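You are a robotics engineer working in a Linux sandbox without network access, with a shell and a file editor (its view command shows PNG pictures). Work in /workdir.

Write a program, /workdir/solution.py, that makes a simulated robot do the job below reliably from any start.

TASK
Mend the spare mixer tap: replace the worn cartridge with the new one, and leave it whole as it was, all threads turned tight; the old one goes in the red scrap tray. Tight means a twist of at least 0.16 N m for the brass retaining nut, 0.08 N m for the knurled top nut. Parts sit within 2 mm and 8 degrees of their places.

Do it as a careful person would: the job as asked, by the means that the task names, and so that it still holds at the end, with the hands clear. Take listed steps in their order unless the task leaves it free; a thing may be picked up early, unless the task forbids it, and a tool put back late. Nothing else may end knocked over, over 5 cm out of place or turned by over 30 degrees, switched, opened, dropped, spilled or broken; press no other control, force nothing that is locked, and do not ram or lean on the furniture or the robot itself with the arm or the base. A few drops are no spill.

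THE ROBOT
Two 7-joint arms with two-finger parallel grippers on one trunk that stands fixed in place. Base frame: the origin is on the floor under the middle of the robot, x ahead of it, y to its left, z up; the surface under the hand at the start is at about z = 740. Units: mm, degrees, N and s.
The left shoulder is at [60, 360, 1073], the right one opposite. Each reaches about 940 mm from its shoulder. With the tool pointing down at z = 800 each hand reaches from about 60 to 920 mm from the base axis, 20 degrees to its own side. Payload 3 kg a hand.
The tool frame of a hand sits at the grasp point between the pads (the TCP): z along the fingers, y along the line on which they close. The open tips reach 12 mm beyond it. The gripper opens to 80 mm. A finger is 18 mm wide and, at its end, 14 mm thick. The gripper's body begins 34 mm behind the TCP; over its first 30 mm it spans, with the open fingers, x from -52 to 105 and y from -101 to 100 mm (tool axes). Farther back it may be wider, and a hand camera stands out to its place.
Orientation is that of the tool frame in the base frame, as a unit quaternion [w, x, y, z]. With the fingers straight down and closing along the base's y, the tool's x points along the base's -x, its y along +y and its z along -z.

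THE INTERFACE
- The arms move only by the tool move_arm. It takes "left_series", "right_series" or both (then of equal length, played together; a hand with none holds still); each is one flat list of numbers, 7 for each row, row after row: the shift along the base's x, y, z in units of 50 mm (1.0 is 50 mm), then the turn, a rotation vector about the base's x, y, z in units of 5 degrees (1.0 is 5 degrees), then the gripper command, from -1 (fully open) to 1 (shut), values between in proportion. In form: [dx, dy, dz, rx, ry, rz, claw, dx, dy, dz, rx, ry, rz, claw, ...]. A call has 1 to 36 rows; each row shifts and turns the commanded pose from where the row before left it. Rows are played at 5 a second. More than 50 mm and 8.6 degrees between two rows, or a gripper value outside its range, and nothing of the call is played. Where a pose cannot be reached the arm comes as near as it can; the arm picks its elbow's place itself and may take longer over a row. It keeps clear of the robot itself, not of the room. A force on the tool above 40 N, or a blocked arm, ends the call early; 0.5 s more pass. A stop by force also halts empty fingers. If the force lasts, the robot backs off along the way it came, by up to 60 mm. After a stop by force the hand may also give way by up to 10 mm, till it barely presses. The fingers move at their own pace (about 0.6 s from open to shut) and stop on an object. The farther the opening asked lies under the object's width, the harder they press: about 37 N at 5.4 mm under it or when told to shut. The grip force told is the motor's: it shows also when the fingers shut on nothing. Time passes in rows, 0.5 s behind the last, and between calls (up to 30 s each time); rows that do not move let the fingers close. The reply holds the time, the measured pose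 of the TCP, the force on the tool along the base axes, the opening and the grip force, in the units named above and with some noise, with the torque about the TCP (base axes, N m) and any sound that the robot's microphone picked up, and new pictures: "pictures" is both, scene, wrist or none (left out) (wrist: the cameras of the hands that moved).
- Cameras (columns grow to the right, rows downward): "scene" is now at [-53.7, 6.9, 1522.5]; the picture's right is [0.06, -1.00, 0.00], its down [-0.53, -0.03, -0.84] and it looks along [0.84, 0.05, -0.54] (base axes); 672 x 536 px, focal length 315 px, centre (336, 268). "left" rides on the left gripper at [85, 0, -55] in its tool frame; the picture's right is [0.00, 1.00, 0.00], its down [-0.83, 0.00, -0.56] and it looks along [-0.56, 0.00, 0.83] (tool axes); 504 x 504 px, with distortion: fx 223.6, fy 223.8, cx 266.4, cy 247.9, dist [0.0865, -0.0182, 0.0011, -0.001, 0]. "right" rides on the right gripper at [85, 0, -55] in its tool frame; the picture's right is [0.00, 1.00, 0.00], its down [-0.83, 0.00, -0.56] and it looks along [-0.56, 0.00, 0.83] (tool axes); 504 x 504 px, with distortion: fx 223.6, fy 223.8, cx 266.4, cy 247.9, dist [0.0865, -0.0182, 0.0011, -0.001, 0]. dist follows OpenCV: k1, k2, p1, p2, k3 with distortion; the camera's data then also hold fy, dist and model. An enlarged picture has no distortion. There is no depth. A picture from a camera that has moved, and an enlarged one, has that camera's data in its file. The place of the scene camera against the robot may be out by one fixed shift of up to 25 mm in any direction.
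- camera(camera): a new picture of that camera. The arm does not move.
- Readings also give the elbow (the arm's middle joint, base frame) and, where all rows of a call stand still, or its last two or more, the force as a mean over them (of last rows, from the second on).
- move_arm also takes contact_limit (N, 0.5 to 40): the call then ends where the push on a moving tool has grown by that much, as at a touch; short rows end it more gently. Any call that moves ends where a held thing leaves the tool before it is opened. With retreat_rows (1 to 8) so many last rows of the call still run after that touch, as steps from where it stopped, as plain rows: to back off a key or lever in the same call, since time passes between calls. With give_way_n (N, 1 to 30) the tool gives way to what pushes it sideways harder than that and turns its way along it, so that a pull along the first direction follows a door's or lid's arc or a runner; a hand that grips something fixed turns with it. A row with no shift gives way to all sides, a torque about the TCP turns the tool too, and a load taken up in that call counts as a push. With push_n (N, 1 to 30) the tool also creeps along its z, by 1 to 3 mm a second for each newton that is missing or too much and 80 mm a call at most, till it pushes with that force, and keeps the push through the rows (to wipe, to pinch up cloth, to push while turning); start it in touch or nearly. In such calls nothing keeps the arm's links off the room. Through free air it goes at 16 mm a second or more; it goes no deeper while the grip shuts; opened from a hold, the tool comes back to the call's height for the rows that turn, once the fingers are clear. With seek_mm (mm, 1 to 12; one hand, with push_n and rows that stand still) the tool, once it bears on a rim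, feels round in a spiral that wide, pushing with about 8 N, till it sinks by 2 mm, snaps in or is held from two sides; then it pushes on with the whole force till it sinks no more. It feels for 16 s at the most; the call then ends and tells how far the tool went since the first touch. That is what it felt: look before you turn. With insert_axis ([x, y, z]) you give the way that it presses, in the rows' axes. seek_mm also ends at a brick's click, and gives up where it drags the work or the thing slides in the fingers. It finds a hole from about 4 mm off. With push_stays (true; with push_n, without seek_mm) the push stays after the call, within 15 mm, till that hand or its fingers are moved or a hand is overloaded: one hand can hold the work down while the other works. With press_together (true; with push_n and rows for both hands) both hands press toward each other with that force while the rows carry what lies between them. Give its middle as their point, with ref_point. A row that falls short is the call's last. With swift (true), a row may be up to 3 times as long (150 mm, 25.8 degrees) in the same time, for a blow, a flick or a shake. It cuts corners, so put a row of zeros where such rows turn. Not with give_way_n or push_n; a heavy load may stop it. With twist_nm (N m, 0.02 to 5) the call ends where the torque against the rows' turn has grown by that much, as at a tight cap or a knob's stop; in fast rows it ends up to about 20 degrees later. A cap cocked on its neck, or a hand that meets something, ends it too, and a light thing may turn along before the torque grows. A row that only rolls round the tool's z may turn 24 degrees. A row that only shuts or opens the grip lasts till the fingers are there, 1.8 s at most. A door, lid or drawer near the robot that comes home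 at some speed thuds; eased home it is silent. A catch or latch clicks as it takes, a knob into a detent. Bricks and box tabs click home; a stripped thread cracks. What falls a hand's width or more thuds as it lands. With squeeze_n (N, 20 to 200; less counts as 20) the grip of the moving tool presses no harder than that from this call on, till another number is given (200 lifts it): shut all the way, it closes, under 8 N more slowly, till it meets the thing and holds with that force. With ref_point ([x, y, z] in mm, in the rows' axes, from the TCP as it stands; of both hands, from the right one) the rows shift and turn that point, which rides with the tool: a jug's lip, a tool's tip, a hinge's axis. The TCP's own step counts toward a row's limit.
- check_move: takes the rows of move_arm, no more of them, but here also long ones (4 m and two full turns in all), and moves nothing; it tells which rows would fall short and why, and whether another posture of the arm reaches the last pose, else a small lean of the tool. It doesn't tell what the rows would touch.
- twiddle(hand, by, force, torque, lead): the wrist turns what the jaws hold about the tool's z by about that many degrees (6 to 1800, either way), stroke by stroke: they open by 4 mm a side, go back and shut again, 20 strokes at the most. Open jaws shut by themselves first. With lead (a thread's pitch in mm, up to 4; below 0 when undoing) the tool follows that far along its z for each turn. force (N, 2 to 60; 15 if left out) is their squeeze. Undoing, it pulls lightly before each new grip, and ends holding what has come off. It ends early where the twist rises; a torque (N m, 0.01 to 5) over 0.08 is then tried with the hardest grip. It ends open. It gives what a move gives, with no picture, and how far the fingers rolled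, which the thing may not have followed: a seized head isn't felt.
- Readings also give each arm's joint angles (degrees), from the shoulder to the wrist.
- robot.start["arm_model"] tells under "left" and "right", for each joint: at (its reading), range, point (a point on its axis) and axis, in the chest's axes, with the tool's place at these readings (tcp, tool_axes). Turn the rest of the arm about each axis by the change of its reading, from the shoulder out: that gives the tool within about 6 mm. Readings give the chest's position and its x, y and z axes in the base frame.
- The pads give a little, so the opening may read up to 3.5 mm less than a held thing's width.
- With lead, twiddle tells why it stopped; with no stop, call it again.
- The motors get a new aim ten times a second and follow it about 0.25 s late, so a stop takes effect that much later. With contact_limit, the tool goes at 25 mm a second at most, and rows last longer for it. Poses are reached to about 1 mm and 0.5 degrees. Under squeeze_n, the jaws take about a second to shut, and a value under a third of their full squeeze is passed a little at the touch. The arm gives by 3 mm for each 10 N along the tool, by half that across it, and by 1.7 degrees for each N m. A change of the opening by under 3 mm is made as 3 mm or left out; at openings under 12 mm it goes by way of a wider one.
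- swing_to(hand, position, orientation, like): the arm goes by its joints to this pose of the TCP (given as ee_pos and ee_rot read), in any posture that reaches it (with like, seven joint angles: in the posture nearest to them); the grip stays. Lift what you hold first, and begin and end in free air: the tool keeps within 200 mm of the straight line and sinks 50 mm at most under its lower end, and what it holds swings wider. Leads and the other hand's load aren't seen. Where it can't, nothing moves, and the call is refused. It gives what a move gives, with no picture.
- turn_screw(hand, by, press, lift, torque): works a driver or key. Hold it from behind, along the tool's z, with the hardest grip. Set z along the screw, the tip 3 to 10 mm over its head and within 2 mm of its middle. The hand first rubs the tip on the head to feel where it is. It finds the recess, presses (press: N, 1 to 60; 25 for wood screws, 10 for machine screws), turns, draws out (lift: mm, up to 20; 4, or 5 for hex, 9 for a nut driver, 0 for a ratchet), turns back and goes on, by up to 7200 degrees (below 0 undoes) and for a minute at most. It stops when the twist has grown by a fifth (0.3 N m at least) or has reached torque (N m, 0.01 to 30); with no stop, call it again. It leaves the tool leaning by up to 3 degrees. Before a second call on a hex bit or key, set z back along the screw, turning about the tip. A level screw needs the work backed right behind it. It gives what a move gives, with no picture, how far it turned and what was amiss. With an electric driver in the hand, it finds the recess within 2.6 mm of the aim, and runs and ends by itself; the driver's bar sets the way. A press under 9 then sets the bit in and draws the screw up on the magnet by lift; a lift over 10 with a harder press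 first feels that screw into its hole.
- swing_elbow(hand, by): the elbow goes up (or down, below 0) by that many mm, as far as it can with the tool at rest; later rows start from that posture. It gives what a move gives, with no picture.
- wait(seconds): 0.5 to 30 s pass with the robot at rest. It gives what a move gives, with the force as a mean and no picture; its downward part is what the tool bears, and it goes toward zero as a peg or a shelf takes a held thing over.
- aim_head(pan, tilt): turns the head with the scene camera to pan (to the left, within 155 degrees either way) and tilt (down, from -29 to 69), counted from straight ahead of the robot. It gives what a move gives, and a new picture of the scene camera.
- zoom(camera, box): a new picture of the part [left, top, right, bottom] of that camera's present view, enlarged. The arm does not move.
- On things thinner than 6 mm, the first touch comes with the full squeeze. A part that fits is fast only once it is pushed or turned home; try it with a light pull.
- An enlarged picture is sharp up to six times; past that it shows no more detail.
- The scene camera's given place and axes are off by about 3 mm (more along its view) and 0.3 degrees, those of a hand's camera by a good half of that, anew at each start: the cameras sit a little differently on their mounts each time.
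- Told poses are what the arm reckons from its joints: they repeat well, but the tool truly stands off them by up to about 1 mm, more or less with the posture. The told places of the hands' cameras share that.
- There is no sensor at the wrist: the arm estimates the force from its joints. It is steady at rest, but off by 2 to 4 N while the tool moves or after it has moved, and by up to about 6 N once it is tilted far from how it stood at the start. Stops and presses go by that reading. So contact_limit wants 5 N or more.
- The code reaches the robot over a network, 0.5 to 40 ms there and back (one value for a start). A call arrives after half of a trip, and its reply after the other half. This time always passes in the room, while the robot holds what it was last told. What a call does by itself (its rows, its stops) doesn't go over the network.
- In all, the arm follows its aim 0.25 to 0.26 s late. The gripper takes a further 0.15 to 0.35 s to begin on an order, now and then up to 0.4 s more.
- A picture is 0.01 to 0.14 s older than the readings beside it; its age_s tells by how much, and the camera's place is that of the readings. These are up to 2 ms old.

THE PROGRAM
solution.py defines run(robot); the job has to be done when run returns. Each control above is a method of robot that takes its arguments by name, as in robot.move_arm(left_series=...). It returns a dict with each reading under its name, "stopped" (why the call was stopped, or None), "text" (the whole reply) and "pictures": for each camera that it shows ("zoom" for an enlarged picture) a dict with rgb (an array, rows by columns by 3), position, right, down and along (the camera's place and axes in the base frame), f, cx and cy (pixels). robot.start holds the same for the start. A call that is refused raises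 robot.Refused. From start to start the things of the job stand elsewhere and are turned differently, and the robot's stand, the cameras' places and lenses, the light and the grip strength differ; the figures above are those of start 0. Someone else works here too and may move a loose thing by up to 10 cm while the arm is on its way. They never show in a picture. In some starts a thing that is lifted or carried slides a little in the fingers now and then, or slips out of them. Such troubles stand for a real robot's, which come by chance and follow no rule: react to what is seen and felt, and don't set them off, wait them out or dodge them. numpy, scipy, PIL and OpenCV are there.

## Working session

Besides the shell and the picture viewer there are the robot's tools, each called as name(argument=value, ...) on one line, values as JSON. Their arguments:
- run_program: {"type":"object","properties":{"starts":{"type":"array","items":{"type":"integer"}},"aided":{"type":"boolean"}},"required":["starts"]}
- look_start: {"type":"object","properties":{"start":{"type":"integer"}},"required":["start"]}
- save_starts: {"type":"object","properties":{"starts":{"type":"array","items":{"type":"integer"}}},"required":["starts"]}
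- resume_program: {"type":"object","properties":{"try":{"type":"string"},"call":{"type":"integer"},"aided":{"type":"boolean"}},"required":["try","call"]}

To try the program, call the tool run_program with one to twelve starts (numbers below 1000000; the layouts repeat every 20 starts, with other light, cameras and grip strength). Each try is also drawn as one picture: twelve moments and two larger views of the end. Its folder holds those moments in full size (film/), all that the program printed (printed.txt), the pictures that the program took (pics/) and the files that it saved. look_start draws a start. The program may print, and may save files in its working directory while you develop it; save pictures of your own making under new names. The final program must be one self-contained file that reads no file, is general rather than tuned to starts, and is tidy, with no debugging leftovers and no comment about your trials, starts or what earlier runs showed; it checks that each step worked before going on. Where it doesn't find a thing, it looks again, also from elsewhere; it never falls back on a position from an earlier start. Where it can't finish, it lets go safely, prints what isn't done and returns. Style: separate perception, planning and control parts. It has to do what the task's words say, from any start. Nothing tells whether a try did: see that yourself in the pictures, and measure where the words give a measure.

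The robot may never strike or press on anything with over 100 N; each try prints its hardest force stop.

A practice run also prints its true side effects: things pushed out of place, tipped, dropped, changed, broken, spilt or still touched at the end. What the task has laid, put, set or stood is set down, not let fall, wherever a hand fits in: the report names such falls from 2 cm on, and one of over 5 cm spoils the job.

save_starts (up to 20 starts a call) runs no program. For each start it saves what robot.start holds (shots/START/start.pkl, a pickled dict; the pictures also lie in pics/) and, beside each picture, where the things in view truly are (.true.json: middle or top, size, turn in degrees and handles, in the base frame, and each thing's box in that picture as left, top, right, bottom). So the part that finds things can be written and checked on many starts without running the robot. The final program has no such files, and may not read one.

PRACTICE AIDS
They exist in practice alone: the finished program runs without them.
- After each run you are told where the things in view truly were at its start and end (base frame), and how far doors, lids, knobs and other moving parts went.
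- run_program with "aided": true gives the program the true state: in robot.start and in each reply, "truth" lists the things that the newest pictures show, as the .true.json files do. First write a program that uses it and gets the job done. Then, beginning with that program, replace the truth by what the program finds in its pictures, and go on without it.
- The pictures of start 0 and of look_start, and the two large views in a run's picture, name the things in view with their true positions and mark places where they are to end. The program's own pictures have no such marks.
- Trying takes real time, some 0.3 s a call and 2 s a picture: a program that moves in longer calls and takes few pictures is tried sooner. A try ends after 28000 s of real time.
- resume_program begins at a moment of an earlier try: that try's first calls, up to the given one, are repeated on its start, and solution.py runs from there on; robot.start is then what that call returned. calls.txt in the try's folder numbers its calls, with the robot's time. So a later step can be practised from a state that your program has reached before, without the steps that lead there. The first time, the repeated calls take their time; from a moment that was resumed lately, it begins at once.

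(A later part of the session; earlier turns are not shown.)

```bash
cd /workdir && cat src/70_arm.py
```

```text
# ======================================================================== control

FULL_SQUEEZE, FIRMEST_PUSH = 200, 35
GIVE = 0.7           # mm that the aim has to lead the tool for each newton
HEX_TORQUE, KNURL_TORQUE, LOOSENING_TORQUE = 0.5, 0.12, 0.9
USUAL_POSTURE = [0, -12, 0, 130, 0, 60, 0]
MOST_ROWS = 36


def helix(start, degrees, rise=0.0, step=23.0):
    """Rolls round the tool's axis, anticlockwise as seen from behind the hand if positive.
    The rise comes in steps that are large enough for the arm to follow."""
    shares, back = np.linspace(0, 1, int(np.ceil(abs(degrees) / step)) + 1)[1:], -start.R[:, 2]
    return [moved(start, np.r_[back * 0.2 * round(5 * rise * share), back * degrees * share]) for share in shares]


class Arm:
    """One arm. Rows are steps of the commanded pose, so that is tracked beside the readings."""

    def __init__(self, robot, side):
        self.robot, self.side, self.reply = robot, side, robot.start
        model = robot.start["arm_model"][side]
        self.shoulder = robot.start["chest position"] + np.array(model["point"][0]) @ robot.start["chest axes"]
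        self.sign, self.wrist_range = np.sign(self.shoulder[1]), model["range"][-1]
        self.aim, self.opening, self.at_rest = self.pose, FULL_OPENING, True
        self.free_place, self.free_wrist = self.aim.p, self.wrist
        self.load, self.load_pose, self.load_seen = None, None, False
        self.fell_short, self.heard_snap = False, False

    def reading(self, name):
        return self.reply[f"{self.side}_{name}"]

    @property
    def pose(self):
        return Pose(self.reading("ee_pos"), Rotation.from_quat(np.roll(self.reading("ee_rot"), -1)).as_matrix())

    @property
    def width(self):
        return self.reading("width")

    @property
    def push(self):
        return self.reading("ft_force")[2]

    @property
    def wrist(self):
        return self.reading("joint angles")[-1]

    @property
    def roll_room(self):
        """How far the wrist can still roll anticlockwise and clockwise."""
        return self.wrist_range[1] - 12 - self.wrist, self.wrist - self.wrist_range[0] - 12

    @property
    def contorted(self):
        angles = self.reading("joint angles")
        return self.fell_short or abs(angles[0]) > 70 or abs(angles[2]) > 55

    def _series(self, plan):
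        """The rows for a list of poses and jaw openings, with the aim and the opening at which they end."""
        rows, aim, opening = [], self.aim, self.opening
        for entry in plan:
            goal, opening = (entry, opening) if isinstance(entry, Pose) else (aim, entry)
            rows += [*twist_between(aim, goal) / (50, 50, 50, 5, 5, 5), 1 - 2 * opening / FULL_OPENING]
            aim = goal
        return {f"{self.side}_series": [float(x) for x in rows]}, aim, opening

    def reaches(self, corners):
        try:
            return "fall short" not in self.robot.check_move(**self._series(corners)[0])["text"]
        except self.robot.Refused:
            return False

    def play(self, plan, **options):
        """Run through poses and jaw openings; tells whether a limit among the options ended that early."""
        for first in range(0, len(plan), MOST_ROWS):
            series, aim, opening = self._series(plan[first:first + MOST_ROWS])
            self.reply = self.robot.move_arm(**series, **options)
            stopped, short = self.reply["stopped"], "out of reach" in self.reply["text"]
            self.aim, self.opening, self.at_rest = self.pose if stopped or short else aim, opening, False
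            self.heard_snap |= "snap" in self.reply.get("heard", "")
            self.check_hold()
            if stopped and ("asked" in stopped or ("contact_limit" in options and "force" in stopped)):
                return True
            if short:
                self.fell_short = True
                raise OutOfReach(f"the {self.side} arm fell short of its goal")
            if stopped:
                raise Trouble(f"the {self.side} arm was {stopped}")
        return False

    def check_hold(self):
        """Make sure that shut jaws still hold their load."""
        if self.load and not self.opening:
            if self.reading("grip_force") < 10:
                self.reply = self.robot.move_arm(**self._series([0.0])[0])
            if self.width < 3:
                part, self.load = self.load, None
                raise Lost(part, self.pose.p, "slipped out of the fingers")

    def settle(self):
        """Let the arm come to rest in free air, and bring the tracked aim in line with the reading."""
        if not self.at_rest:
            self.reply, self.at_rest = self.robot.wait(seconds=0.5), True
            error = twist_between(self.aim, self.pose)
            self.aim = moved(self.aim, error * (1.0 if np.abs(error).max() > 1.2 else 0.4))
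            self.check_hold()

    def swing(self, pose):
        """Go by the joints to a pose high in free air, ending in the usual posture."""
        orientation = np.roll(Rotation.from_matrix(pose.R).as_quat(), 1).tolist()
        with suppress(self.robot.Refused):
            self.reply = self.robot.swing_to(hand=self.side, position=pose.p.tolist(), orientation=orientation, like=USUAL_POSTURE)
        self.aim, self.at_rest, self.fell_short = self.pose, False, False
        self.free_place, self.free_wrist = self.aim.p, self.wrist

    def go(self, *corners, opening=None):
        """Move through free air."""
        plan, start = [] if opening in (None, self.opening) else [opening], self.aim
        for corner in corners:
            plan, start = plan + line(start, corner, 30 if self.load else 48), corner
        try:
            self.play(plan)
        finally:
            self.free_place, self.free_wrist = self.aim.p, self.wrist

    def withdraw(self):
        """Let go, and draw the hand back to where it last stood in free air."""
        self.load = None
        clear = Pose(self.free_place, self.aim.R)
        self.play([min(FULL_OPENING, self.width + 16), *line(self.aim, clear, 25), *helix(clear, self.free_wrist - self.wrist)])

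    def feel(self, goal, limit, step=4.0):
        """Go slowly to the goal; tells whether a push of `limit` stopped the hand on the way.
        The push counts from the start of a call, so the whole way has to fit into one."""
        step = max(step, norm(goal.p - self.aim.p) / MOST_ROWS)
        return self.play(line(self.aim, goal, step, turn_step=3.0), contact_limit=limit)

    def press(self, goal, force, till_snap):
        """Push down, step by step, till the push has reached `force`, or till a snap is heard or the tool rests on the goal.
        The arm gives mostly at the shoulder, so the aim leads on a slant that keeps the tool itself on the vertical."""
        out, z, relief, resting = goal.p - self.shoulder, self.aim.p[2], min(0.0, self.push), 0
        slant = out * (1, 1, 0) * out[2] / (out[:2] @ out[:2])
        while self.push - relief < force and z > goal.p[2] - GIVE * force - 4:
            step, height = np.clip(GIVE * (force + relief - self.push), 1.0, 2.5), self.pose.p[2]
            z -= step
            stopped = self.feel(goal.at_height(z).shifted(max(0.0, height - z - step / 2) * slant), 20)
            resting += height - 0.3 < self.pose.p[2] < goal.p[2] + 0.5
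            if stopped or (self.heard_snap if till_snap else resting > 1):
                return

    def wiggle(self):
        """Circle and roll to and fro a little, keeping most of the push."""
        eased = self.aim.shifted((self.pose.p - self.aim.p) / 3)
        self.play([moved(eased, np.sin(a) * np.array([0.8 * np.cos(3 * a), 0.8 * np.sin(3 * a), 0, 0, 0, 8]))
                   for a in np.linspace(0, 2 * np.pi, 30)], contact_limit=20)

    def roll(self, degrees, rise=0.0, step=23.0, **options):
        return self.play(helix(self.aim, degrees, rise, step), **options)

    def grasp(self, grip):
        """Slide the open fingers over a part from straight behind the grip, and shut them."""
        part = grip.part
        self.go(grip.standoff(8), opening=grip.opening)
        self.settle()
        if self.feel(grip.tool, 10) and norm(self.pose.p - grip.tool.p) > 3:
            raise Trouble(f"the fingers met something on the way to the {part.name}")
        self.play([0.0], squeeze_n=FULL_SQUEEZE)
        if not -2.5 < self.width - part.width < 11:
            raise Trouble(f"the fingers shut to {self.width:.1f} mm, which is not the {part.name}")
        self.load, self.load_pose, self.load_seen = part, self.pose.inverse() @ grip.target, True

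    def regrip(self, degrees, place=None):
        """Open, roll the wrist, and shut again on the same nut; if a place is given, stand upright there."""
        start = self.aim if place is None else fingers_down(place, self.aim.yaw)
        self.play([self.load.width + 13, *line(self.aim, start, 10), *helix(start, degrees), 0.0], squeeze_n=FULL_SQUEEZE)
        if abs(self.width - self.load.width) > 2.5:
            raise Trouble(f"the fingers did not find the {self.load.name} again")

    def twiddle(self, degrees, torque):
        """Turn the nut on between light fingers; gives how far they rolled till the twist rose, or None."""
        self.reply = self.robot.twiddle(hand=self.side, by=degrees, torque=torque, lead=self.load.pitch)
        self.aim = self.pose
        return self.reply["fingers rolled"] if self.reply["stopped"] else None

    def draw_out(self, height, limit):
        """Lift the load straight up, gently at first; tells whether it came."""
        first = self.aim.shifted(min(limit * GIVE + 6, height - self.aim.p[2]) * Z)
        return not self.play(line(self.aim, first, 1.5) + line(first, first.at_height(height), 5), contact_limit=limit)


def put_on(arm, goal):
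    """Lower the held part along the tap's axis, and press it onto its seat or the start of its thread.
    A part that catches is wiggled, and so is the cartridge always, for its pins to find their holes."""
    part, home, arm.heard_snap = arm.load, False, False
    goal = goal.shifted(part.pitch * part.turns * Z)
    arm.settle()
    if not arm.feel(goal.shifted((part.stroke + 2) * Z), 12, 3):
        for wiggle in (False, True, True):
            if wiggle:
                arm.wiggle()
            arm.press(goal, part.push, part.snaps)
            home = arm.pose.p[2] < goal.p[2] + (1.5 if part.pitch else 2.5)
            if home and (wiggle or part is not NEW):
                break
        arm.feel(goal.at_height(arm.pose.p[2]), 40)
    if not home:
        raise Trouble(f"the {part.name} does not go on")


def snap_home(arm, part, pose):
    """Press on a part's top with the fingertips, which is firmer than a grip on its sides."""
    goal = pose @ fingers_down((part.height + FINGER_TIPS - 1) * Z)
    arm.go(goal.shifted(8 * Z), opening=part.width / 2 + 2)
    arm.settle()
    arm.press(goal, FIRMEST_PUSH, till_snap=True)
    arm.feel(goal.shifted(2 * Z), 40)
    arm.withdraw()


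def unscrew(arm, degrees, height):
    """Turn the gripped nut off its thread, which should take `degrees`, and lift it to the given height."""
    nut, angle = arm.load, 0.0
    lead, high = nut.pitch / 360, min(arm.roll_room[0], 90)
    for total in (degrees, 360, 360, 360):
        for stroke in split_turn(total, high - angle + arm.roll_room[1]):
            if arm.roll(high - angle, (high - angle) * lead, twist_nm=LOOSENING_TORQUE):
                raise Trouble(f"the {nut.name} does not turn")
            arm.regrip(-stroke)
            angle = high - stroke
        arm.roll(min(45, high) - angle, (45 - angle) * lead + 0.5, twist_nm=LOOSENING_TORQUE)
        angle, rest = min(45, high), arm.aim
        if arm.draw_out(height, 10):
            return
        arm.feel(rest, 10)
    raise Trouble(f"the {nut.name} does not come off its thread")


def screw_on(arm, seated):
    """Run the nut, which rests on its thread, down and tighten it; `seated` is the TCP's place then."""
    nut = arm.load
    left, lead = 360.0 * nut.turns, nut.pitch / 360
    while left > 60:
        arm.regrip(arm.roll_room[0] // 60 * 60, seated + lead * left * Z)
        stroke = min(arm.roll_room[1], left - 50)
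        if arm.roll(-stroke, -stroke * lead - 0.4, twist_nm=HEX_TORQUE):
            break
        left -= stroke
    if not (tighten_hexagon if nut.period else tighten_knurl)(arm, seated):
        raise Trouble(f"the {nut.name} does not get tight")


def tighten_hexagon(arm, seated):
    """Turn slowly till the twist has risen, and make sure that it does so again at once."""
    for _ in range(5):
        if arm.roll_room[1] < 130:
            arm.regrip(arm.roll_room[0] // 60 * 60, seated)
        if arm.roll(40 - arm.roll_room[1], -0.4, 8, twist_nm=HEX_TORQUE) and arm.roll(-30, 0, 3, twist_nm=HEX_TORQUE):
            return True
    return False


def tighten_knurl(arm, seated):
    """Turn till the twist rises at once, then on with the hardest grip, which slips at twice the twist asked."""
    for _ in range(5):
        rolled = arm.twiddle(400, KNURL_TORQUE)
        arm.regrip(min(arm.roll_room[0], 120), seated)
        if rolled is not None and rolled < 30:
            arm.roll(-60, 0, 8)
            return True
    return False
```

```bash
cd /workdir && cat src/10_head.py src/20_shape.py src/30_parts.py
```

```text
"""Replace the cartridge of the spare mixer tap.

Perception fits three-dimensional edge models of the parts to the hand cameras' pictures.
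Planning picks arms, grips, resting places and paths. Control moves the arms and feels for
contact. The job at the end of the file strings these together and checks every step.
Lengths are in mm, angles in degrees, forces in N and torques in N m.
"""
import functools
import itertools
from collections import Counter
from contextlib import suppress
from dataclasses import dataclass, field

import cv2
import numpy as np
from scipy.spatial import KDTree
from scipy.spatial.transform import Rotation

X, Y, Z = np.eye(3)


class Trouble(Exception):
    """A step did not work out."""


class OutOfReach(Trouble):
    """An arm fell short of a pose."""


class Lost(Trouble):
    """A part is gone from the place where it should be."""

    def __init__(self, part, place, how):
        super().__init__(f"the {part.name} {how}")
        self.part, self.place = part, place


# ======================================================================== geometry

def turn(axis, degrees):
    return Rotation.from_rotvec(np.asarray(axis, float) * degrees, degrees=True).as_matrix()


def rotvec(matrix):
    return Rotation.from_matrix(matrix).as_rotvec(degrees=True)


def norm(vector):
    return float(np.linalg.norm(vector))


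def unit(vectors):
    vectors = np.asarray(vectors, float)
    return vectors / np.maximum(np.linalg.norm(vectors, axis=-1, keepdims=True), 1e-9)


def wrap(angle, period=360.0):
    return (angle + period / 2) % period - period / 2


def level_distance(a, b):
    return norm((np.asarray(a) - b)[:2])


def angle_between(a, b):
    return float(np.degrees(np.arccos(np.clip(unit(a) @ unit(b), -1, 1))))


class Pose:
    """A place p and an orientation R. Poses compose with @ and map points when called."""

    def __init__(self, p=(0, 0, 0), R=np.eye(3)):
        self.p, self.R = np.array(p, float), np.array(R, float)

    def __call__(self, points):
        return np.asarray(points, float) @ self.R.T + self.p

    def __matmul__(self, other):
        return Pose(self(other.p), self.R @ other.R)

    def inverse(self):
        return Pose(-self.p @ self.R, self.R.T)

    def shifted(self, by):
        return Pose(self.p + by, self.R)

    def at_height(self, z):
        return Pose([self.p[0], self.p[1], z], self.R)

    @property
    def yaw(self):
        return float(np.degrees(np.arctan2(-self.R[0, 1], self.R[1, 1])))

    @property
    def tilt(self):
        return angle_between(self.R[:, 2], Z)


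def moved(pose, twist):
    """The pose after a shift and a turn, given as six numbers in the base frame."""
    return Pose(pose.p + twist[:3], turn(twist[3:], 1) @ pose.R)


def twist_between(start, end):
    return np.r_[end.p - start.p, rotvec(end.R @ start.R.T)]


def upright(p, yaw=0.0):
    return Pose(p, turn(Z, yaw))


def fingers_down(p, yaw=0.0, pitch=0.0):
    """A tool pose; a positive pitch swings the fingers away from the camera's side."""
    return Pose(p, turn(Z, yaw) @ turn(Y, 180 - pitch))


# ======================================================================== perception: shapes

SKIN = 0.12          # solids are thinned by this much, so that they do not hide their own edges


def clip_rays(points, rays, normals, offsets):
    """The stretch of each ray, between 0 and 1, that lies behind all of the planes."""
    rate = rays @ normals.T + 1e-12
    crossing = (np.subtract(offsets, SKIN) - points @ normals.T) / rate
    return np.where(rate < 0, crossing, 0).max(1, initial=0), np.where(rate > 0, crossing, 1).min(1, initial=1)


class Shape:
    """The edges of a thing in its own frame, and the solids that can hide them."""

    def __init__(self, spacing=1.5):
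        self.spacing = spacing
        self.points, self.tangents = np.zeros((0, 3)), np.zeros((0, 3))
        self.horizons, self.solids = [], []

    def _add(self, points, tangents):
        self.points = np.vstack([self.points, points])
        self.tangents = np.vstack([self.tangents, tangents])
        return self

    def _segment(self, a, b):
        a, b = np.array(a, float), np.array(b, float)
        count = max(1, round(norm(b - a) / self.spacing))
        return a + (b - a) * (np.arange(count)[:, None] + 0.5) / count, np.tile(unit(b - a), (count, 1))

    def line(self, *corners):
        for a, b in zip(corners, corners[1:]):
            self._add(*self._segment(a, b))
        return self

    def loop(self, *corners):
        return self.line(*corners, corners[0])

    def rings(self, *radii_and_heights, from_below=False):
        for radius, z in radii_and_heights:
            a = np.linspace(0, 2 * np.pi, max(16, round(2 * np.pi * radius / self.spacing)), endpoint=False)
            ring = np.c_[radius * np.cos(a), radius * np.sin(a), 0 * a + z], np.c_[-np.sin(a), np.cos(a), 0 * a]
            if from_below:
                self.horizons.append(lambda eye, ring=ring: [ring] if eye[2] < 0 else [])
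            else:
                self._add(*ring)
        return self

    def lathe(self, *profile, bore=0.0):
        """A solid of revolution, from (radius, height) pairs in rising order."""
        radii, heights = np.array(profile, float).T

        def cuts(points, rays):
            enter, leave = clip_rays(points, rays, np.array([-Z, Z]), [-heights[0], heights[-1]])
            level = np.maximum((rays[:, :2] ** 2).sum(1), 1e-9)
            nearest = -(points[:, :2] * rays[:, :2]).sum(1) / level
            half = np.sqrt(np.maximum(0, nearest ** 2 + ((radii.max() - SKIN) ** 2 - (points[:, :2] ** 2).sum(1)) / level))
            enter, leave = np.maximum(enter, nearest - half), np.minimum(leave, nearest + half)
            on_the_way = points + rays * np.linspace(enter, leave, 7)[..., None]
            r = np.hypot(on_the_way[..., 0], on_the_way[..., 1])
            inside = (r < np.interp(on_the_way[..., 2], heights, radii) - 0.9 * SKIN) & (r >= (bore and bore + SKIN))
            return (enter < leave) & inside.any(0)
        self.solids.append(cuts)
        return self

    def cylinder(self, radius, low, high, bore=0.0):
        def horizon(eye):
            spread = np.arccos(min(1.0, radius / max(norm(eye[:2]), 1e-6)))
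            for a in np.arctan2(eye[1], eye[0]) + np.array([spread, -spread]) if spread else ():
                yield self._segment(*[(radius * np.cos(a), radius * np.sin(a), z) for z in (low, high)])
        self.horizons.append(horizon)
        return self.lathe((radius, low), (radius, high), bore=bore)

    def shoulder(self, radius, top, rounding, bore=0.0):
        """The rounded upper end of a cylinder."""
        centres = Shape(self.spacing).rings((radius - rounding, top - rounding))
        outward = unit(centres.points * [1, 1, 0])

        def horizon(eye):
            out, up = ((eye - centres.points) * outward).sum(1), eye[2] - centres.points[:, 2]
            for sign in (1, -1):
                slope = np.arctan2(up, out) + sign * np.arccos(np.minimum(1, rounding / np.hypot(out, up)))
                points = centres.points + rounding * (outward * np.cos(slope)[:, None] + np.outer(np.sin(slope), Z))
                on_it = (slope > 0) & (slope < np.pi / 2)
                yield points[on_it], centres.tangents[on_it]
        self.horizons.append(horizon)
        return self.lathe(*[(radius - rounding * (1 - np.cos(a)), top - rounding * (1 - np.sin(a)))
                            for a in np.linspace(0, np.pi / 2, 7)], bore=bore)

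    def prism(self, corners, low, high, bore=0.0, edges=True):
        """A convex upright prism; the corners run anticlockwise."""
        corners = np.array(corners, float)
        outward = np.cross(np.c_[unit(np.roll(corners, -1, 0) - corners), np.zeros(len(corners))], Z)
        normals, offsets = np.vstack([outward, -Z, Z]), np.r_[(outward[:, :2] * corners).sum(1), -low, high]

        def cuts(points, rays):
            enter, leave = clip_rays(points, rays, normals, offsets)
            ends = points + rays * np.array([enter, leave])[..., None]
            return (enter < leave) & (np.hypot(ends[..., 0], ends[..., 1]) >= (bore and bore + SKIN)).any(0)
        self.solids.append(cuts)
        if edges:
            for z in (low, high):
                self.loop(*[(x, y, z) for x, y in corners])
            for x, y in corners:
                self.line((x, y, low), (x, y, high))
        return self

    def box(self, xs, ys, zs, edges=True):
        return self.prism([(xs[0], ys[0]), (xs[1], ys[0]), (xs[1], ys[1]), (xs[0], ys[1])], *zs, edges=edges)

    def join(self, other, pose=Pose(), edges=True):
        back = pose.inverse()
        self.solids += [lambda points, rays, cuts=cuts: cuts(back(points), rays @ pose.R) for cuts in other.solids]
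        if edges:
            self._add(pose(other.points), other.tangents @ pose.R.T)
            self.horizons += [lambda eye, horizon=horizon: [(pose(p), t @ pose.R.T) for p, t in horizon(back(eye))]
                              for horizon in other.horizons]
        return self

    def hides(self, points, eye):
        """Which of the points have one of the solids between them and the eye."""
        hidden = np.zeros(len(points), bool)
        for cuts in self.solids:
            hidden[~hidden] = cuts(points[~hidden], eye - points[~hidden])
        return hidden

    def seen_from(self, eye, stride=1):
        """Points and tangents of the edges and outlines that the thing does not hide itself."""
        pieces = [(self.points, self.tangents)] + [piece for horizon in self.horizons for piece in horizon(eye)]
        points, tangents = (np.vstack(column) for column in zip(*pieces))
        chosen = np.arange(0, len(points), stride)
        chosen = chosen[~self.hides(points[chosen], eye)]
        return points[chosen], tangents[chosen]


def pads_shape(opening):
    """The sharp edges of the grooved finger pads, in the tool's frame."""
    shape, half, back, thickness = Shape(0.5), 8.83, -5.1, 9.43
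    for side in (1, -1):
        def at(x, inset, z):
            return x, side * (opening / 2 + inset), z
        shape.line(*[at(x, inset, back) for x, inset in
                     ((half, 8.4), (half, 0), (2.15, 0), (0, 1.5), (-2.15, 0), (-half, 0), (-half, 8.4))])
        shape.line(at(-half, 0, back), at(-half, 0, 1.7)).line(at(half, thickness, back), at(half, thickness, 7.4))
        shape.line(at(6.83, 0.5, 11.43), at(6.83, 8.4, 11.65))
    return shape


def finger_boxes(opening):
    return [((-9.3, 9.3), sorted(side * (opening / 2 + y) for y in ys), zs) for side in (1, -1)
            for ys, zs in (((0, 14.5), (-5.5, FINGER_TIPS)), ((9, 27), (-17, -5)), ((14, 42), (-34, -17)))]


def gripper_shape(opening):
    shape = Shape()
    for box in (((-52, 10), (-101, 101), (-90, -33)), *finger_boxes(opening)):
        shape.box(*box, edges=False)
    return shape


def cartridge_shape():
    shape = Shape(1.0).cylinder(17.5, 3.5, 36).cylinder(13, 36, 50.2).cylinder(2.45, 68.6, 80.5)
    shape.rings((17.5, 3.5), (17.5, 36), (13, 36), (13, 50.2), (1.5, 82)).box((-4.4, 4.4), (-4.4, 4.4), (51, 68.6))
    for side in (1, -1):
        shape.line((-2.5, side * 10.5, 2.5), (-1.4, side * 10.5, 0), (1.4, side * 10.5, 0), (2.5, side * 10.5, 2.5))
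        for x in (0.7, -0.7):
            shape.line((x, side * 13, 36), (x, side * 17.5, 36), (x, side * 17.5, 6))
    return shape


def brass_nut_shape():
    corners = [turn(Z, a)[:2, 0] * 19 / np.cos(np.pi / 6) for a in range(0, 360, 60)]
    shape = Shape(1.0).prism(corners, 6, 17, bore=13.45).lathe((19.3, 0), (20, 1), (20, 6), bore=13.45)
    return shape.rings((13.45, 17), (13.45, 0.7)).rings((19.3, 0), (14.3, 0), from_below=True)


def dome_shape():
    shape = Shape(1.0).cylinder(24.5, 0, 10.75, bore=23.15).shoulder(24.5, 15.5, 4.75, bore=22.5)
    shape.lathe((22.5, 14.5), (19.7, 15.5), bore=16).lathe((19.7, 15.4), (12.6, 18), bore=12.45)
    return shape.rings((12.45, 18), (24.5, 0)).rings((23.15, 0), (22.5, 12.4), from_below=True)


def lever_shape():
    handle = Shape().box((-84, -19), (-9.5, 9.5), (-6, 0), edges=False)
    for z in (0, -6):
        handle.line((-20, -9.5, z), (-84, -9.5, z), (-84, 9.5, z), (-20, 9.5, z))
    hub = Shape(1.0).cylinder(21, 0.5, 12.4).lathe((21, 12.4), (19.5, 14))
    hub.loop((4.8, 4.8, 0), (-4.8, 4.8, 0), (-4.8, -4.8, 0), (4.8, -4.8, 0))
    return hub.rings((21, 0.5), (21, 12.4), (19.5, 14), (3, 14)).join(handle, Pose(10 * Z, turn(Y, 7.2)))


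def top_nut_shape():
    shape = Shape(0.8).cylinder(11.75, 0, 12.2).lathe((11.75, 12.2), (9.57, 14))
    return shape.rings((3.7, 0), (11.75, 0), (11.75, 12.2), (9.57, 14))


def tap_neck_shape():
    shape = Shape(1.0).cylinder(24, 100, 128, bore=20.9).lathe((24, 24), (24, 119), bore=17.8)
    return shape.rings((24, 128), (20.9, 128))


def tap_stand_shape():
    spout = Shape(2.0).cylinder(12, 26, 108).rings((12, 108))
    shape = Shape(2.0).box(*np.outer(PLATE, (-1, 1)), (0, PLATE_TOP)).cylinder(24, PLATE_TOP, 100)
    return shape.join(spout, SPOUT)


def tray_shape():
    def outline(rounding, z):
        return np.array([[x * 70.4, y * 54, z] + rounding * turn(Z, 90 * quarter + a)[:, 0]
                         for quarter, (x, y) in enumerate(((1, 1), (-1, 1), (-1, -1), (1, -1))) for a in (0, 45, 90)])
    foot = outline(8.2, 0)
    return Shape(3.0).loop(*outline(9.6, 24.1)).loop(*foot).prism(foot[:, :2], 0, 24, edges=False)


@dataclass(eq=False)
class Part:
    """A part of the tap. Its frame lies at its foot, on its axis; when fitted it is turned like the tap's."""
    name: str
    shape: Shape
    height: float
    seat: float             # its foot over the tap's foot, when fitted
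    waist: float            # the middle of the band that the fingers hold, over its foot
    grip: float             # the TCP over its foot, in the working grip
    width: float            # the jaws' reading on it
    period: float = 0.0     # the turn after which it looks the same; 0 if it is round
    flats: float = 5.0      # the turn between two ways of gripping it
    push: float = 8.0       # the force that it is put on with
    stroke: float = 5.0     # how far before its seat, or its thread, it may begin to resist
    proud: float = 1.0      # how far over its seat it may stand till the next part is on
    snaps: bool = False     # whether it is heard to go home
    pitch: float = 0.0
    turns: int = 0

    @property
    def middle(self):
        return self.height / 2 * Z

    @property
    def radius(self):
        return max(self.width, self.height) / 2

    @property
    def centroid(self):
        return self.shape.points.mean(0)

    @property
    def length(self):
        return np.ptp(self.shape.points, axis=0).max()


FULL_OPENING, FINGER_TIPS = 80.0, 12.0
PLATE, PLATE_TOP, TAP_RIM, LEAFLET = (84, 79), 23.5, 128.0, 125.0
SPOUT = Pose(56.4 * Z, turn(Y, 15.8 - 90))
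TRAY_FLOOR, TRAY_RIM, HOLDER_FLOOR = 4.0, 25.0, 5.0
WORN, NEW = CARTRIDGES = [Part(f"{age} cartridge", cartridge_shape(), height=82, seat=86.5, waist=49, grip=55.5,
                               width=24.8, period=180, push=28, stroke=30, proud=3) for age in ("worn", "new")]
ON_EDGE, ROCKS_BACK = 11.0, 34.0    # a cartridge's lean when it rests on its edge, and the most that it rights itself from
BRASS_NUT = Part("brass nut", brass_nut_shape(), height=17, seat=123, waist=11, grip=19.5, width=37.5,
                 period=60, flats=30, pitch=1.5, turns=3)
DOME = Part("dome cover", dome_shape(), height=18, seat=128.5, waist=5.5, grip=13.5, width=48.0,
            push=24, stroke=8, snaps=True)
LEVER = Part("lever", lever_shape(), height=14, seat=147, waist=6.5, grip=13.8, width=41.5,
             period=360, flats=180, push=14, stroke=7, proud=2.5)
TOP_NUT = Part("top nut", top_nut_shape(), height=14, seat=161, waist=6.5, grip=15.5, width=22.6, pitch=0.8, turns=4)
ASSEMBLED = {part: Pose(part.seat * Z) for part in (WORN, BRASS_NUT, DOME, LEVER, TOP_NUT)}
TRAY_SHAPE = tray_shape()


def tap_shape(fitted, with_stand):
    shape = tap_neck_shape().join(tap_stand_shape(), edges=with_stand)
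    for part in fitted:
        shape.join(part.shape, fitted[part])
    return shape
```

```bash
cd /workdir && cat src/40_view.py src/50_fit.py src/55_eye.py
```

```text
# ======================================================================== perception: pictures

def sample(image, uv):
    """Bilinear values of an image at an array of (column, row) places; zero outside it."""
    flat = uv.reshape(-1, 2).astype(np.float32)
    count = len(flat)
    grid = np.vstack([flat, np.zeros((-count % 1024, 2), np.float32)]).reshape(-1, 1024, 2)
    values = cv2.remap(image, grid, None, cv2.INTER_LINEAR)
    return values.reshape(-1, *image.shape[2:])[:count].reshape(uv.shape[:-1] + image.shape[2:])


class View:
    """An enlarged picture with its camera's pose and what of the robot stands before it."""

    def __init__(self, picture, camera, blocker):
        self.f, self.centre = picture["f"], np.array([picture["cx"], picture["cy"]]) - 0.5
        self.rgb, self.camera, self.blocker = np.asarray(picture["rgb"], np.uint8), camera, blocker
        self.middle = np.array(self.rgb.shape[1::-1]) / 2
        self._tensor, self._fields = None, {}

    def project(self, points):
        local = (points - self.camera.p) @ self.camera.R
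        return self.f * local[..., :2] / np.maximum(local[..., 2:], 1e-3) + self.centre

    def on_level(self, uv, z):
        """Where the sight line through a pixel meets the level z."""
        ray = self.camera.R @ np.r_[(np.asarray(uv) - self.centre) / self.f, 1]
        return self.camera.p + ray * (z - self.camera.p[2]) / ray[2]

    def shows(self, points):
        uv = self.project(points)
        return ((uv > 3) & (uv < 2 * self.middle - 4)).all(-1)

    def pixels_per_mm(self, point):
        return self.f / max((point - self.camera.p) @ self.camera.R[:, 2], 20.0)

    def normals(self, points, tangents):
        along = unit(self.project(points + 0.2 * tangents) - self.project(points))
        return np.c_[-along[:, 1], along[:, 0]]

    @property
    def tensor(self):
        """Colour contrast per pixel: its strength, and the cosine and sine of twice its direction."""
        if self._tensor is None:
            image = cv2.GaussianBlur(np.log(self.rgb.astype(np.float32) + 40), (0, 0), 1.1)
            gx, gy = (cv2.Scharr(image, cv2.CV_32F, *order) / 32 for order in ((1, 0), (0, 1)))
            cos, sin = (gx * gx - gy * gy).mean(2), (2 * gx * gy).mean(2)
            power = np.hypot(cos, sin) + 1e-12
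            self._tensor = np.dstack([np.sqrt(power), cos / power, sin / power]).astype(np.float32)
            self._tensor[..., 0] /= max(0.012, 5 * float(np.percentile(self._tensor[..., 0], 40)))
        return self._tensor

    def erase(self, shape, pose):
        """Disregard the edges that a known thing accounts for."""
        points, tangents = self.outline(shape, pose)
        for ends in zip(*(self.project(pose(points + side * tangents)).round().astype(int).tolist() for side in (1.5, -1.5))):
            cv2.line(self.tensor, *ends, (0, 0, 0), 6)

    def field(self, blur):
        """Thinned edges, smeared over `blur` pixels, as vectors of twice their direction."""
        if blur not in self._fields:
            strength = np.ascontiguousarray(self.tensor[..., 0])
            angle = np.arctan2(self.tensor[..., 2], self.tensor[..., 1]) / 2
            step = np.dstack([np.cos(angle), np.sin(angle)])
            uv = np.dstack(np.meshgrid(np.arange(strength.shape[1]), np.arange(strength.shape[0])))
            ridge = (strength >= sample(strength, uv + step)) & (strength > sample(strength, uv - step))
            edges = self.tensor[..., 1:] * (ridge * edge_weight(strength))[..., None]
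            smear = cv2.GaussianBlur(edges, (0, 0), blur) * blur * 2.5
            self._fields[blur] = (smear / np.maximum(1, np.linalg.norm(smear, axis=2))[..., None]).astype(np.float32)
        return self._fields[blur]

    def outline(self, shape, pose, stride=1):
        """The edges of a shape at this pose that the picture should show."""
        points, tangents = shape.seen_from(pose.inverse()(self.camera.p), stride)
        shown = self.shows(pose(points)) & ~self.blocker.hides(pose(points), self.camera.p)
        return points[shown], tangents[shown]

    def nearest_edges(self, uv, normals, window):
        """Distance along each normal to the nearest like-directed edge, and how clear that is."""
        offsets = np.arange(-window - 1, window + 1.01, 1.0)
        found = sample(self.tensor, uv[:, None] + normals[:, None] * offsets[:, None])
        before, here, after = found[:, :-2, 0], found[:, 1:-1, 0], found[:, 2:, 0]
        aligned = (found[:, 1:-1, 1:] * doubled(normals)[:, None]).sum(-1) > 0.75
        weight = ((here >= before) & (here > after) & aligned) * edge_weight(here)
        place = offsets[1:-1] + np.clip(0.5 * (after - before) / np.maximum(2 * here - before - after, 1e-6), -1, 1)
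        best = (weight * np.exp(-(place / window) ** 2)).argmax(1)
        rows = np.arange(len(uv))
        return place[rows, best], weight[rows, best]


def edge_weight(strength):
    return np.clip((strength - 0.35) / 0.65, 0, 1)


def doubled(normals):
    return np.c_[normals[:, 0] ** 2 - normals[:, 1] ** 2, 2 * normals[:, 0] * normals[:, 1]]


# ======================================================================== perception: fitting

SHIFT_X, SHIFT_Y, SHIFT_Z, TURN_X, TURN_Y, TURN_Z = np.eye(6)
SHIFTS, ANYHOW = [SHIFT_X, SHIFT_Y, SHIFT_Z], np.eye(6)
CLEAR, SURE, FAIR, LIKELY, FAINT = 0.72, 0.62, 0.55, 0.45, 0.33


@dataclass
class Fit:
    """A pose, how many edge points the pictures should show there, and the share of them that they do show."""
    pose: Pose
    score: float
    count: int = 0

    @property
    def evidence(self):
        return (self.score - 0.25) * self.count


def best(*fits):
    return max(fits, key=lambda fit: fit.evidence)


def edge_offsets(view, pose, outline, window):
    """For each edge point: its offset from the picture's edge, that edge's clarity, and how the pose moves it."""
    points = pose(outline[0])
    uv, normals = view.project(points), view.normals(points, outline[1] @ pose.R.T)
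    offsets, weights = view.nearest_edges(uv, normals, window)
    slope = np.stack([((view.project(points + 0.1 * axis) - uv) * normals).sum(1) / 0.1 for axis in (X, Y, Z)], 1)
    return offsets, weights, np.c_[slope, np.radians(np.cross(points - pose.p, slope))]


def refine(views, shape, pose, freedoms, slack=1.5):
    """Pull the shape's edges onto those of the pictures, starting up to `slack` mm off."""
    freedoms = np.array(freedoms, float).reshape(-1, 6)
    for stage, share in enumerate((1.0, 1.0, 0.7, 0.5, 0.35, 0.25, 0.0, 0.0)):
        if stage % 4 == 0:
            outlines = [(view, view.outline(shape, pose)) for view in views]
            outlines = [(view, outline) for view, outline in outlines if len(outline[0]) > 12]
        if not outlines:
            return Fit(pose, 0.0)
        normal, right, agreement = 0.5 * np.eye(len(freedoms)), np.zeros(len(freedoms)), []
        for view, outline in outlines:
            scale = view.pixels_per_mm(pose(outline[0].mean(0)))
            window = round(max(3, max(share * slack, 0.4) * scale))
            offsets, weights, slope = edge_offsets(view, pose, outline, window)
            agreement.append(weights * (np.abs(offsets) < max(1.2, 0.3 * scale)))
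            weights = weights / (1 + (2.5 * offsets / window) ** 2)
            slope = slope @ freedoms.T
            normal += slope.T @ (slope * weights[:, None])
            right += slope.T @ (offsets * weights)
        pose = moved(pose, np.linalg.solve(normal, right) @ freedoms)
    agreement = np.concatenate(agreement)
    return Fit(pose, float(agreement.mean()), len(agreement))


def steps(span, step):
    count = int(np.ceil(span / step))
    return np.linspace(-span, span, 2 * count + 1)


def rough_scores(view, shape, pose, shifts, step):
    """How well the outline, shifted by each of `shifts`, lies on the picture's smeared edges."""
    points, tangents = view.outline(shape, pose, int(np.clip(len(shape.points) // 160, 2, 6)))
    if len(points) < 12:
        return np.zeros(len(shifts))
    points, tangents = pose(points), tangents @ pose.R.T
    edges = view.field(max(1.0, round(0.6 * step * view.pixels_per_mm(points.mean(0)))))
    local = view.camera.inverse()(points).astype(np.float32) + (shifts @ view.camera.R).astype(np.float32)[:, None]
    found = sample(edges, local[..., :2] * (np.float32(view.f) / local[..., 2:]) + view.centre.astype(np.float32))
    return found.reshape(len(shifts), -1) @ doubled(view.normals(points, tangents)).ravel() / (len(points) + 30)


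def search(views, shape, guesses, spans, freedoms, step=1.5, keep=3):
    """The best fit within `spans` (three vectors, or fewer) of any of the guessed poses."""
    grids = [np.outer(steps(norm(span), step), unit(span)) for span in spans]
    shifts = np.array([sum(shift) for shift in itertools.product(*grids)])
    found = []
    for guess in guesses:
        scores = sum(rough_scores(view, shape, guess, shifts, step) for view in views)
        for _ in range(keep):
            top = scores.argmax()
            found.append(Fit(guess.shifted(shifts[top]), scores[top]))
            scores[np.linalg.norm(shifts - shifts[top], axis=1) < 1.8 * step] = -1
    found.sort(key=lambda fit: -fit.score)
    return best(*(refine(views, shape, fit.pose, freedoms, step) for fit in found[:keep]))


# ======================================================================== perception: recognition

class Eye:
    """A hand camera. It sits a little off its told place, which the finger pads reveal."""

    def __init__(self, robot, arm):
        self.robot, self.arm, self.lens = robot, arm, robot.start["pictures"][arm.side]
        told = Pose(self.lens["position"], np.array([self.lens[axis] for axis in ("right", "down", "along")]).T)
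        self.mount = arm.pose.inverse() @ told

    def calibrate(self):
        self.arm.settle()
        tool, opening = self.arm.pose, self.arm.width
        views = [self.look(tool(side * (opening / 2 + 4) * Y), 22, Shape()) for side in (1, -1)]
        fit = search(views, pads_shape(opening), [tool], [7 * X, 7 * Y, 7 * Z], SHIFTS, step=0.8)
        if fit.score > 0.6:
            self.mount = fit.pose.inverse() @ views[0].camera
        return fit.score > 0.6

    def pixel(self, point):
        x, y, depth = (self.arm.pose @ self.mount).inverse()(point)
        ray = np.array([x, y]) / max(depth, 20.0)
        square, (k1, k2) = min(ray @ ray, 2.0), self.lens.get("dist", (0, 0))[:2]
        return self.lens["f"] * ray * (1 + k1 * square + k2 * square ** 2) + (self.lens["cx"], self.lens["cy"]), depth

    def look(self, point, radius, blocker=None):
        """A picture of what lies within `radius` of a point, taken with the arm at rest."""
        self.arm.settle()
        size = np.array(self.lens["rgb"].shape[1::-1])
        centre, depth = self.pixel(point)
        half = int(np.clip(radius * self.lens["f"] / max(depth, 20.0), size.min() / 12, size.min() / 2 - 8))
        centre = np.clip(np.round(centre), half, size - half)
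        box = [int(edge) for edge in (*(centre - half), *(centre + half))]
        picture = self.robot.zoom(camera=self.arm.side, box=box)["pictures"]["zoom"]
        return View(picture, self.arm.pose @ self.mount, blocker or self.hand_shape(self.arm.load))

    def hand_shape(self, load=None):
        shape = Shape().join(gripper_shape(self.arm.width), self.arm.pose)
        return shape.join(load.shape, self.arm.pose @ self.arm.load_pose) if load else shape

    def finger_corners(self):
        return [self.arm.pose(list(itertools.product(*box))) for box in finger_boxes(self.arm.width)]

    def held_pose(self):
        """The pose of the held part in the tool's frame, or None if the picture does not show it."""
        self.arm.settle()
        part, tool = self.arm.load, self.arm.pose
        expected, (across, closing, along) = tool @ self.arm.load_pose, tool.R.T
        view = self.look(expected(part.middle), part.radius + 12, self.hand_shape())
        freedoms = SHIFTS + [np.r_[0, 0, 0, axis] for axis in (closing, expected.R[:, 2])[:2 if part.period else 1]]
        fit = turned_to_handle(view, part, search([view], part.shape, [expected], [2 * across, 2 * along], freedoms, step=1.0))
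        if fit.score < CLEAR:
            view, pivot, slide = self.look(tool(10 * Z), 0.6 * part.length + 15, self.hand_shape()), tool(6 * Z), part.height / 8
            guesses = [Pose(pivot + slide * along, turn(closing, swing)) @ expected.shifted(-pivot) @ upright(0 * Z, spin)
                       for swing in range(-180, 180, 6) for spin in steps(40 * (part is LEVER), 8)]
            found = search([view], part.shape, guesses, [10 * across, (9 + slide) * along], ANYHOW, keep=8)
            fit = found if found.score > fit.score + 0.08 else fit
        return tool.inverse() @ fit.pose if fit.score > LIKELY else None


def sweep(view, shape, poses, radius, step, freedoms=(SHIFT_X, SHIFT_Y, TURN_Z), keep=5):
    """The best fit within `radius` of any of the poses on their level; the area is searched in tiles."""
    tile = radius / np.ceil(radius / (25 * step))
    places = np.arange(tile - radius, radius, 2 * tile)
    guesses = [pose.shifted([x, y, 0]) for pose in poses for x in places for y in places]
    return search([view], shape, guesses, [tile * X, tile * Y], freedoms, step, keep)


def spun(pose, span, step):
    return [Pose(pose.p, turn(Z, a) @ pose.R) for a in steps(span, step)]


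def is_red(r, g, b):
    return ((r + 8) * (b + 8) > 1.6 * (g + 8) ** 2) & (r > 1.4 * b + 5)


def is_blue(r, g, b):
    return (b > 1.8 * r + 5) & (b > 1.45 * g + 5)


def patches(view, colour, z, smallest, largest):
    """The middles of the coloured patches whose area in square mm would be in range on the level z."""
    mask = colour(*cv2.blur(view.rgb, (3, 3)).astype(float).transpose(2, 0, 1)).astype(np.uint8)
    _, _, stats, centres = cv2.connectedComponentsWithStats(cv2.morphologyEx(mask, cv2.MORPH_CLOSE, np.ones((5, 5))))
    places = [(view.on_level(centre, z), area) for centre, area in zip(centres[1:], stats[1:, cv2.CC_STAT_AREA])]
    return [p for p, area in places if smallest < area / view.pixels_per_mm(p) ** 2 < largest]


def clutter(view, spot, reference):
    """Zero where the picture shows a disc of bare table like that at `reference`, up to 1 elsewhere."""
    disc = np.array([(x, y, 0) for x in steps(48, 2) for y in steps(48, 2) if np.hypot(x, y) <= 48])
    image = np.log(cv2.blur(view.rgb, (5, 5)).astype(np.float32) + 20)
    change = sample(image, view.project(spot + disc)) - np.median(sample(image, view.project(reference + disc)), 0)
    odd = (np.ptp(change, axis=1) > 0.22) | (np.abs(change.mean(1)) > 0.7)
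    return float(np.where(view.shows(spot + disc), odd, 0.3).mean())


def turned_to_marks(view, pose):
    """A cartridge's pose, spun so that its two dark marks lie where the picture shows them."""
    mark = np.array([(0, 17.5, z) for z in range(14, 36)] + [(0, r, 36) for r in np.linspace(13.7, 16.8, 8)])
    points = np.array([mark @ turn(Z, a).T for a in range(360)]).reshape(-1, 3)
    hidden = NEW.shape.hides(points, pose.inverse()(view.camera.p)) | view.blocker.hides(pose(points), view.camera.p)
    light = np.log(sample(view.rgb, view.project(pose(points))).sum(1) + 30.0)
    light = np.where(hidden, np.nan, light).reshape(360, -1)
    darkness = np.nansum(np.clip(np.minimum(np.roll(light, 5, 0), np.roll(light, -5, 0)) - light - 0.1, 0, 1), axis=1)
    darkness = sum(np.roll(darkness, shift) for shift in (-1, 0, 1, 179, 180, 181))
    return pose @ upright(0 * Z, wrap(darkness.argmax(), 180))


def turned_to_handle(view, part, fit):
    """A fit of the lever, spun round its hub to where the picture shows the handle."""
    def support(pose):
        outline = view.outline(part.shape, pose)
        return (edge_offsets(view, pose, outline, 3)[1] - 0.5).sum() if len(outline[0]) else 0

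    if part is not LEVER:
        return fit
    fit = best(fit, search([view], part.shape, [fit.pose], [2 * X, 2 * Y, 2 * Z], ANYHOW, step=0.7))
    spins = sorted((fit.pose @ upright(0 * Z, spin) for spin in np.arange(0, 360, 1.5)), key=support)
    fits = [fit, *(refine([view], part.shape, pose, ANYHOW, slack=0.5) for pose in spins[-4:])]
    return max(fits, key=lambda found: support(found.pose))


def fit_part(view, part, guess, span=2.5, rise=0.0):
    """A part that stands about as guessed, though it may be turned, lean a little, or sit up to `rise` higher."""
    spans, freedoms = [span * X, span * Y, span / 2 * Z], SHIFTS + [TURN_Z]
    fit = search([view], part.shape, [guess], spans, freedoms)
    if fit.score < SURE:
        guesses = spun(guess.shifted(rise / 2 * Z), 30 if part.period or guess.tilt > 20 else 0, 3)
        fit = best(fit, search([view], part.shape, guesses, spans[:2] + [(span + rise) / 2 * Z], freedoms))
    if part is NEW:
        fit = refine([view], part.shape, turned_to_marks(view, fit.pose), freedoms)
    leaning = refine([view], part.shape, fit.pose, ANYHOW, slack=2.5)
    return turned_to_handle(view, part, leaning if leaning.score > fit.score + 0.03 else fit)


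def spot_tap(views, fitted, table):
    shape = tap_shape(fitted, True)
    fit = best(*(sweep(view, shape, spun(Pose(view.on_level(view.middle, table)), 30, 6), 350, 7, SHIFTS + [TURN_Z])
                 for view in views))
    return fit.pose if fit.score > FAINT else None


def spot_tray(eye, overview, table):
    for place in patches(overview, is_red, table + TRAY_RIM / 2, 7000, 40000):
        fit = sweep(eye.look(place, 150), TRAY_SHAPE, spun(Pose(place).at_height(table), 90, 4), 60, 4)
        if fit.score > LIKELY:
            return fit.pose
    return None


def spot_spare(eye, overview, table):
    for place in patches(overview, is_blue, table + 30, 90, 3500):
        view = eye.look(place, 90)
        fit = sweep(view, NEW.shape, spun(Pose(place).at_height(table + HOLDER_FLOOR), 45, 15), 30, 2)
        if fit.score > LIKELY:
            return turned_to_marks(view, fit.pose)
    return None


def measure_stand(eye, fitted, guess):
    """The pose of the whole tap, which may have been pushed aside; None if it is not seen."""
    view, shape = eye.look(guess(50 * Z), 115), tap_shape(fitted, True)
    fit = search([view], shape, [guess], [4 * X, 4 * Y, 4 * Z], SHIFTS + [TURN_Z], step=2)
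    if fit.score < SURE:
        fit = best(fit, search([view], shape, spun(guess, 4, 2), [15 * X, 15 * Y, 15 * Z], SHIFTS + [TURN_Z], step=3))
    if fit.score < LIKELY:
        fit = best(fit, sweep(eye.look(guess.p, 300), shape, spun(guess, 40, 4), 130, 5))
    return fit.pose if fit.score > FAINT else None


def measure_neck(view, fitted, tap):
    """The tap's pose, refined by a close picture of its top if that is clear."""
    fit = search([view], tap_shape(fitted, False), [tap], [X, Y, Z], SHIFTS, step=1)
    return moved(tap, twist_between(tap, fit.pose) / 2) if fit.score > CLEAR and norm(fit.pose.p - tap.p) < 1.5 else tap


def measure_fitted(view, part, fitted, tap):
    """The pose of a part at the top of the tap, home or not; None if it is not there."""
    view.blocker.join(tap_shape({other: pose for other, pose in fitted.items() if other is not part}, False), tap)
    guess = tap @ fitted.get(part, Pose(part.seat * Z))
    sagging = [Pose(guess.p, tap.R @ turn(Y, -sag)) for sag in (2, 5)] if part is LEVER else []
    fit = best(*(fit_part(view, part, pose, rise=part.stroke + 8) for pose in (guess, *sagging)))
    return fit.pose if fit.score > (LIKELY if part in fitted else SURE) else None


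def measure_loose(view, part, known):
    """A part on the table, measured anew. A cartridge may have tipped off its pins onto its edge,
    and the flat parts look much the same upside down, so that is tried too."""
    fit = fit_part(view, part, known, span=9)
    tipped = [Pose(R=turn(Y, lean)) for lean in (ON_EDGE, -ON_EDGE)]
    for change in tipped if part in CARTRIDGES else [Pose(part.height * Z, turn(X, 180))]:
        if fit.score < CLEAR:
            other = fit_part(view, part, known @ change, span=9)
            fit = other if other.score > fit.score + 0.08 else fit
    return squared(part, fit.pose) if fit.score > LIKELY else None


def squared(part, pose):
    """The pose made level, where the part stands nearly flat on its foot or its head."""
    axis = pose.R[:, 2] * np.sign(pose.R[2, 2])
    if angle_between(axis, Z) > 6 or (part is LEVER and pose.tilt > 3):
        return pose
    R = turn(unit(np.cross(axis, Z)), angle_between(axis, Z)) @ pose.R
    return Pose(pose(part.middle) - R @ part.middle, R)


def is_new_cartridge(views, pose):
    """The two cartridges differ only in that the new one has a blue body."""
    points = pose(Shape(4.0).rings(*[(17.5, z) for z in range(8, 34, 4)]).points)
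    return np.mean([is_blue(*sample(view.rgb, view.project(points)).astype(float).T) for view in views]) > 0.15


def attitudes(part, tilts, step):
    """Orientations at these tilts, about `step` degrees apart, without those that look alike."""
    for tilt in tilts:
        headings = np.linspace(0, 360, max(1, round(360 * np.sin(np.radians(tilt)) / step)), endpoint=False)
        spins = np.arange(0, part.period or 1, 60 if part.period == 180 else step)
        yield from (turn(Z, heading) @ turn(Y, tilt) @ turn(Z, spin) for heading in headings for spin in spins)


def fit_stray(views, part, place, levels):
    """A part that lies anyhow near a place: flat on one of the levels, or else leaning on something."""
    def centred(R):
        return Pose(place - R @ part.centroid, R)

    def resting(R, level):
        return centred(R).at_height(level - (part.shape.points @ R[2]).min())

    def attempt(guesses, depth, step):
        fit = search(views, part.shape, guesses, [30 * X, 30 * Y, depth * Z], ANYHOW, step, keep=6)
        spins = np.arange(0, 180, 15) if part.period == 180 else [0]
        fit = best(*(refine(views, part.shape, fit.pose @ upright(0 * Z, spin), ANYHOW, 2.5) for spin in spins))
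        return fit if fit.pose(part.shape.points)[:, 2].min() > min(levels) - 7 else Fit(fit.pose, 0.0)

    long = part.length > 60
    fit = best(*(attempt([resting(R, level) for R in attitudes(part, [tilt], 6 if long else 12) for level in levels], 2, 2)
                 for tilt in (0, 90, 180) if (part, tilt) != (LEVER, 90)))
    if fit.score < SURE:
        leans = list(attitudes(part, range(15, 180, 15), 15))
        leaning = attempt([centred(R).shifted(z * Z) for R in leans for z in (-18, 18)], 16, 4)
        fit = best(fit, Fit(leaning.pose, 0.9 * leaning.score, leaning.count))
    if part in CARTRIDGES and is_new_cartridge(views, fit.pose) != (part is NEW):
        return Fit(fit.pose, 0.0)
    whole = sum(len(part.shape.seen_from(fit.pose.inverse()(view.camera.p))[0]) for view in views)
    return Fit(squared(part, fit.pose), fit.score * min(1.0, fit.count / (0.6 * whole)), fit.count)


def changes(before, now, tap, known):
    """Places on the table, each with its weight, at which a picture differs from an earlier one from the same pose.
    What lies within the outline of one of the known sets of points is left out."""
    def place_of(uv):
        high = now.on_level(uv, table + PLATE_TOP + 20)
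        return high if (np.abs(tap.inverse()(high)[:2]) < PLATE).all() else now.on_level(uv, table + 15)

    table = tap.p[2]
    corners = np.float32(now.middle * [(0.5, 0.5), (1.5, 0.5), (1.5, 1.5), (0.5, 1.5)])
    warp = cv2.getPerspectiveTransform(np.float32([before.project(now.on_level(uv, table)) for uv in corners]), corners)
    old = cv2.warpPerspective(before.rgb, warp, now.rgb.shape[1::-1], borderMode=cv2.BORDER_REPLICATE)
    old, new = (cv2.GaussianBlur(np.log(rgb + np.float32(25)), (0, 0), 0.8) for rgb in (old, now.rgb))
    new -= cv2.medianBlur(np.clip(128.5 + 128 * (new - old), 0, 255).astype(np.uint8), 61) / np.float32(128) - 1
    near = np.ones((3, 3))
    change = np.clip(np.maximum(new - cv2.dilate(old, near), cv2.erode(old, near) - new).max(2) / 0.12 - 1, 0, 1)
    change = cv2.morphologyEx(change, cv2.MORPH_OPEN, near)
    for points in known:
        outline = cv2.convexHull(np.clip(now.project(points), -1e4, 1e4).astype(np.int32))
        cv2.polylines(cv2.fillConvexPoly(change, outline, 0), [outline], True, 0, 11)
    scale = now.pixels_per_mm(now.on_level(now.middle, table))
    density = cv2.GaussianBlur(change, (0, 0), 18 * scale)
    peaks = np.argwhere((density > 0.02) & (density == cv2.dilate(density, np.ones((round(50 * scale),) * 2))))
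    places = [(density[row, column], place_of((column, row))) for row, column in peaks]
    return [(weight, place) for weight, place in places if not now.blocker.hides(place[None], now.camera.p)[0]]
```

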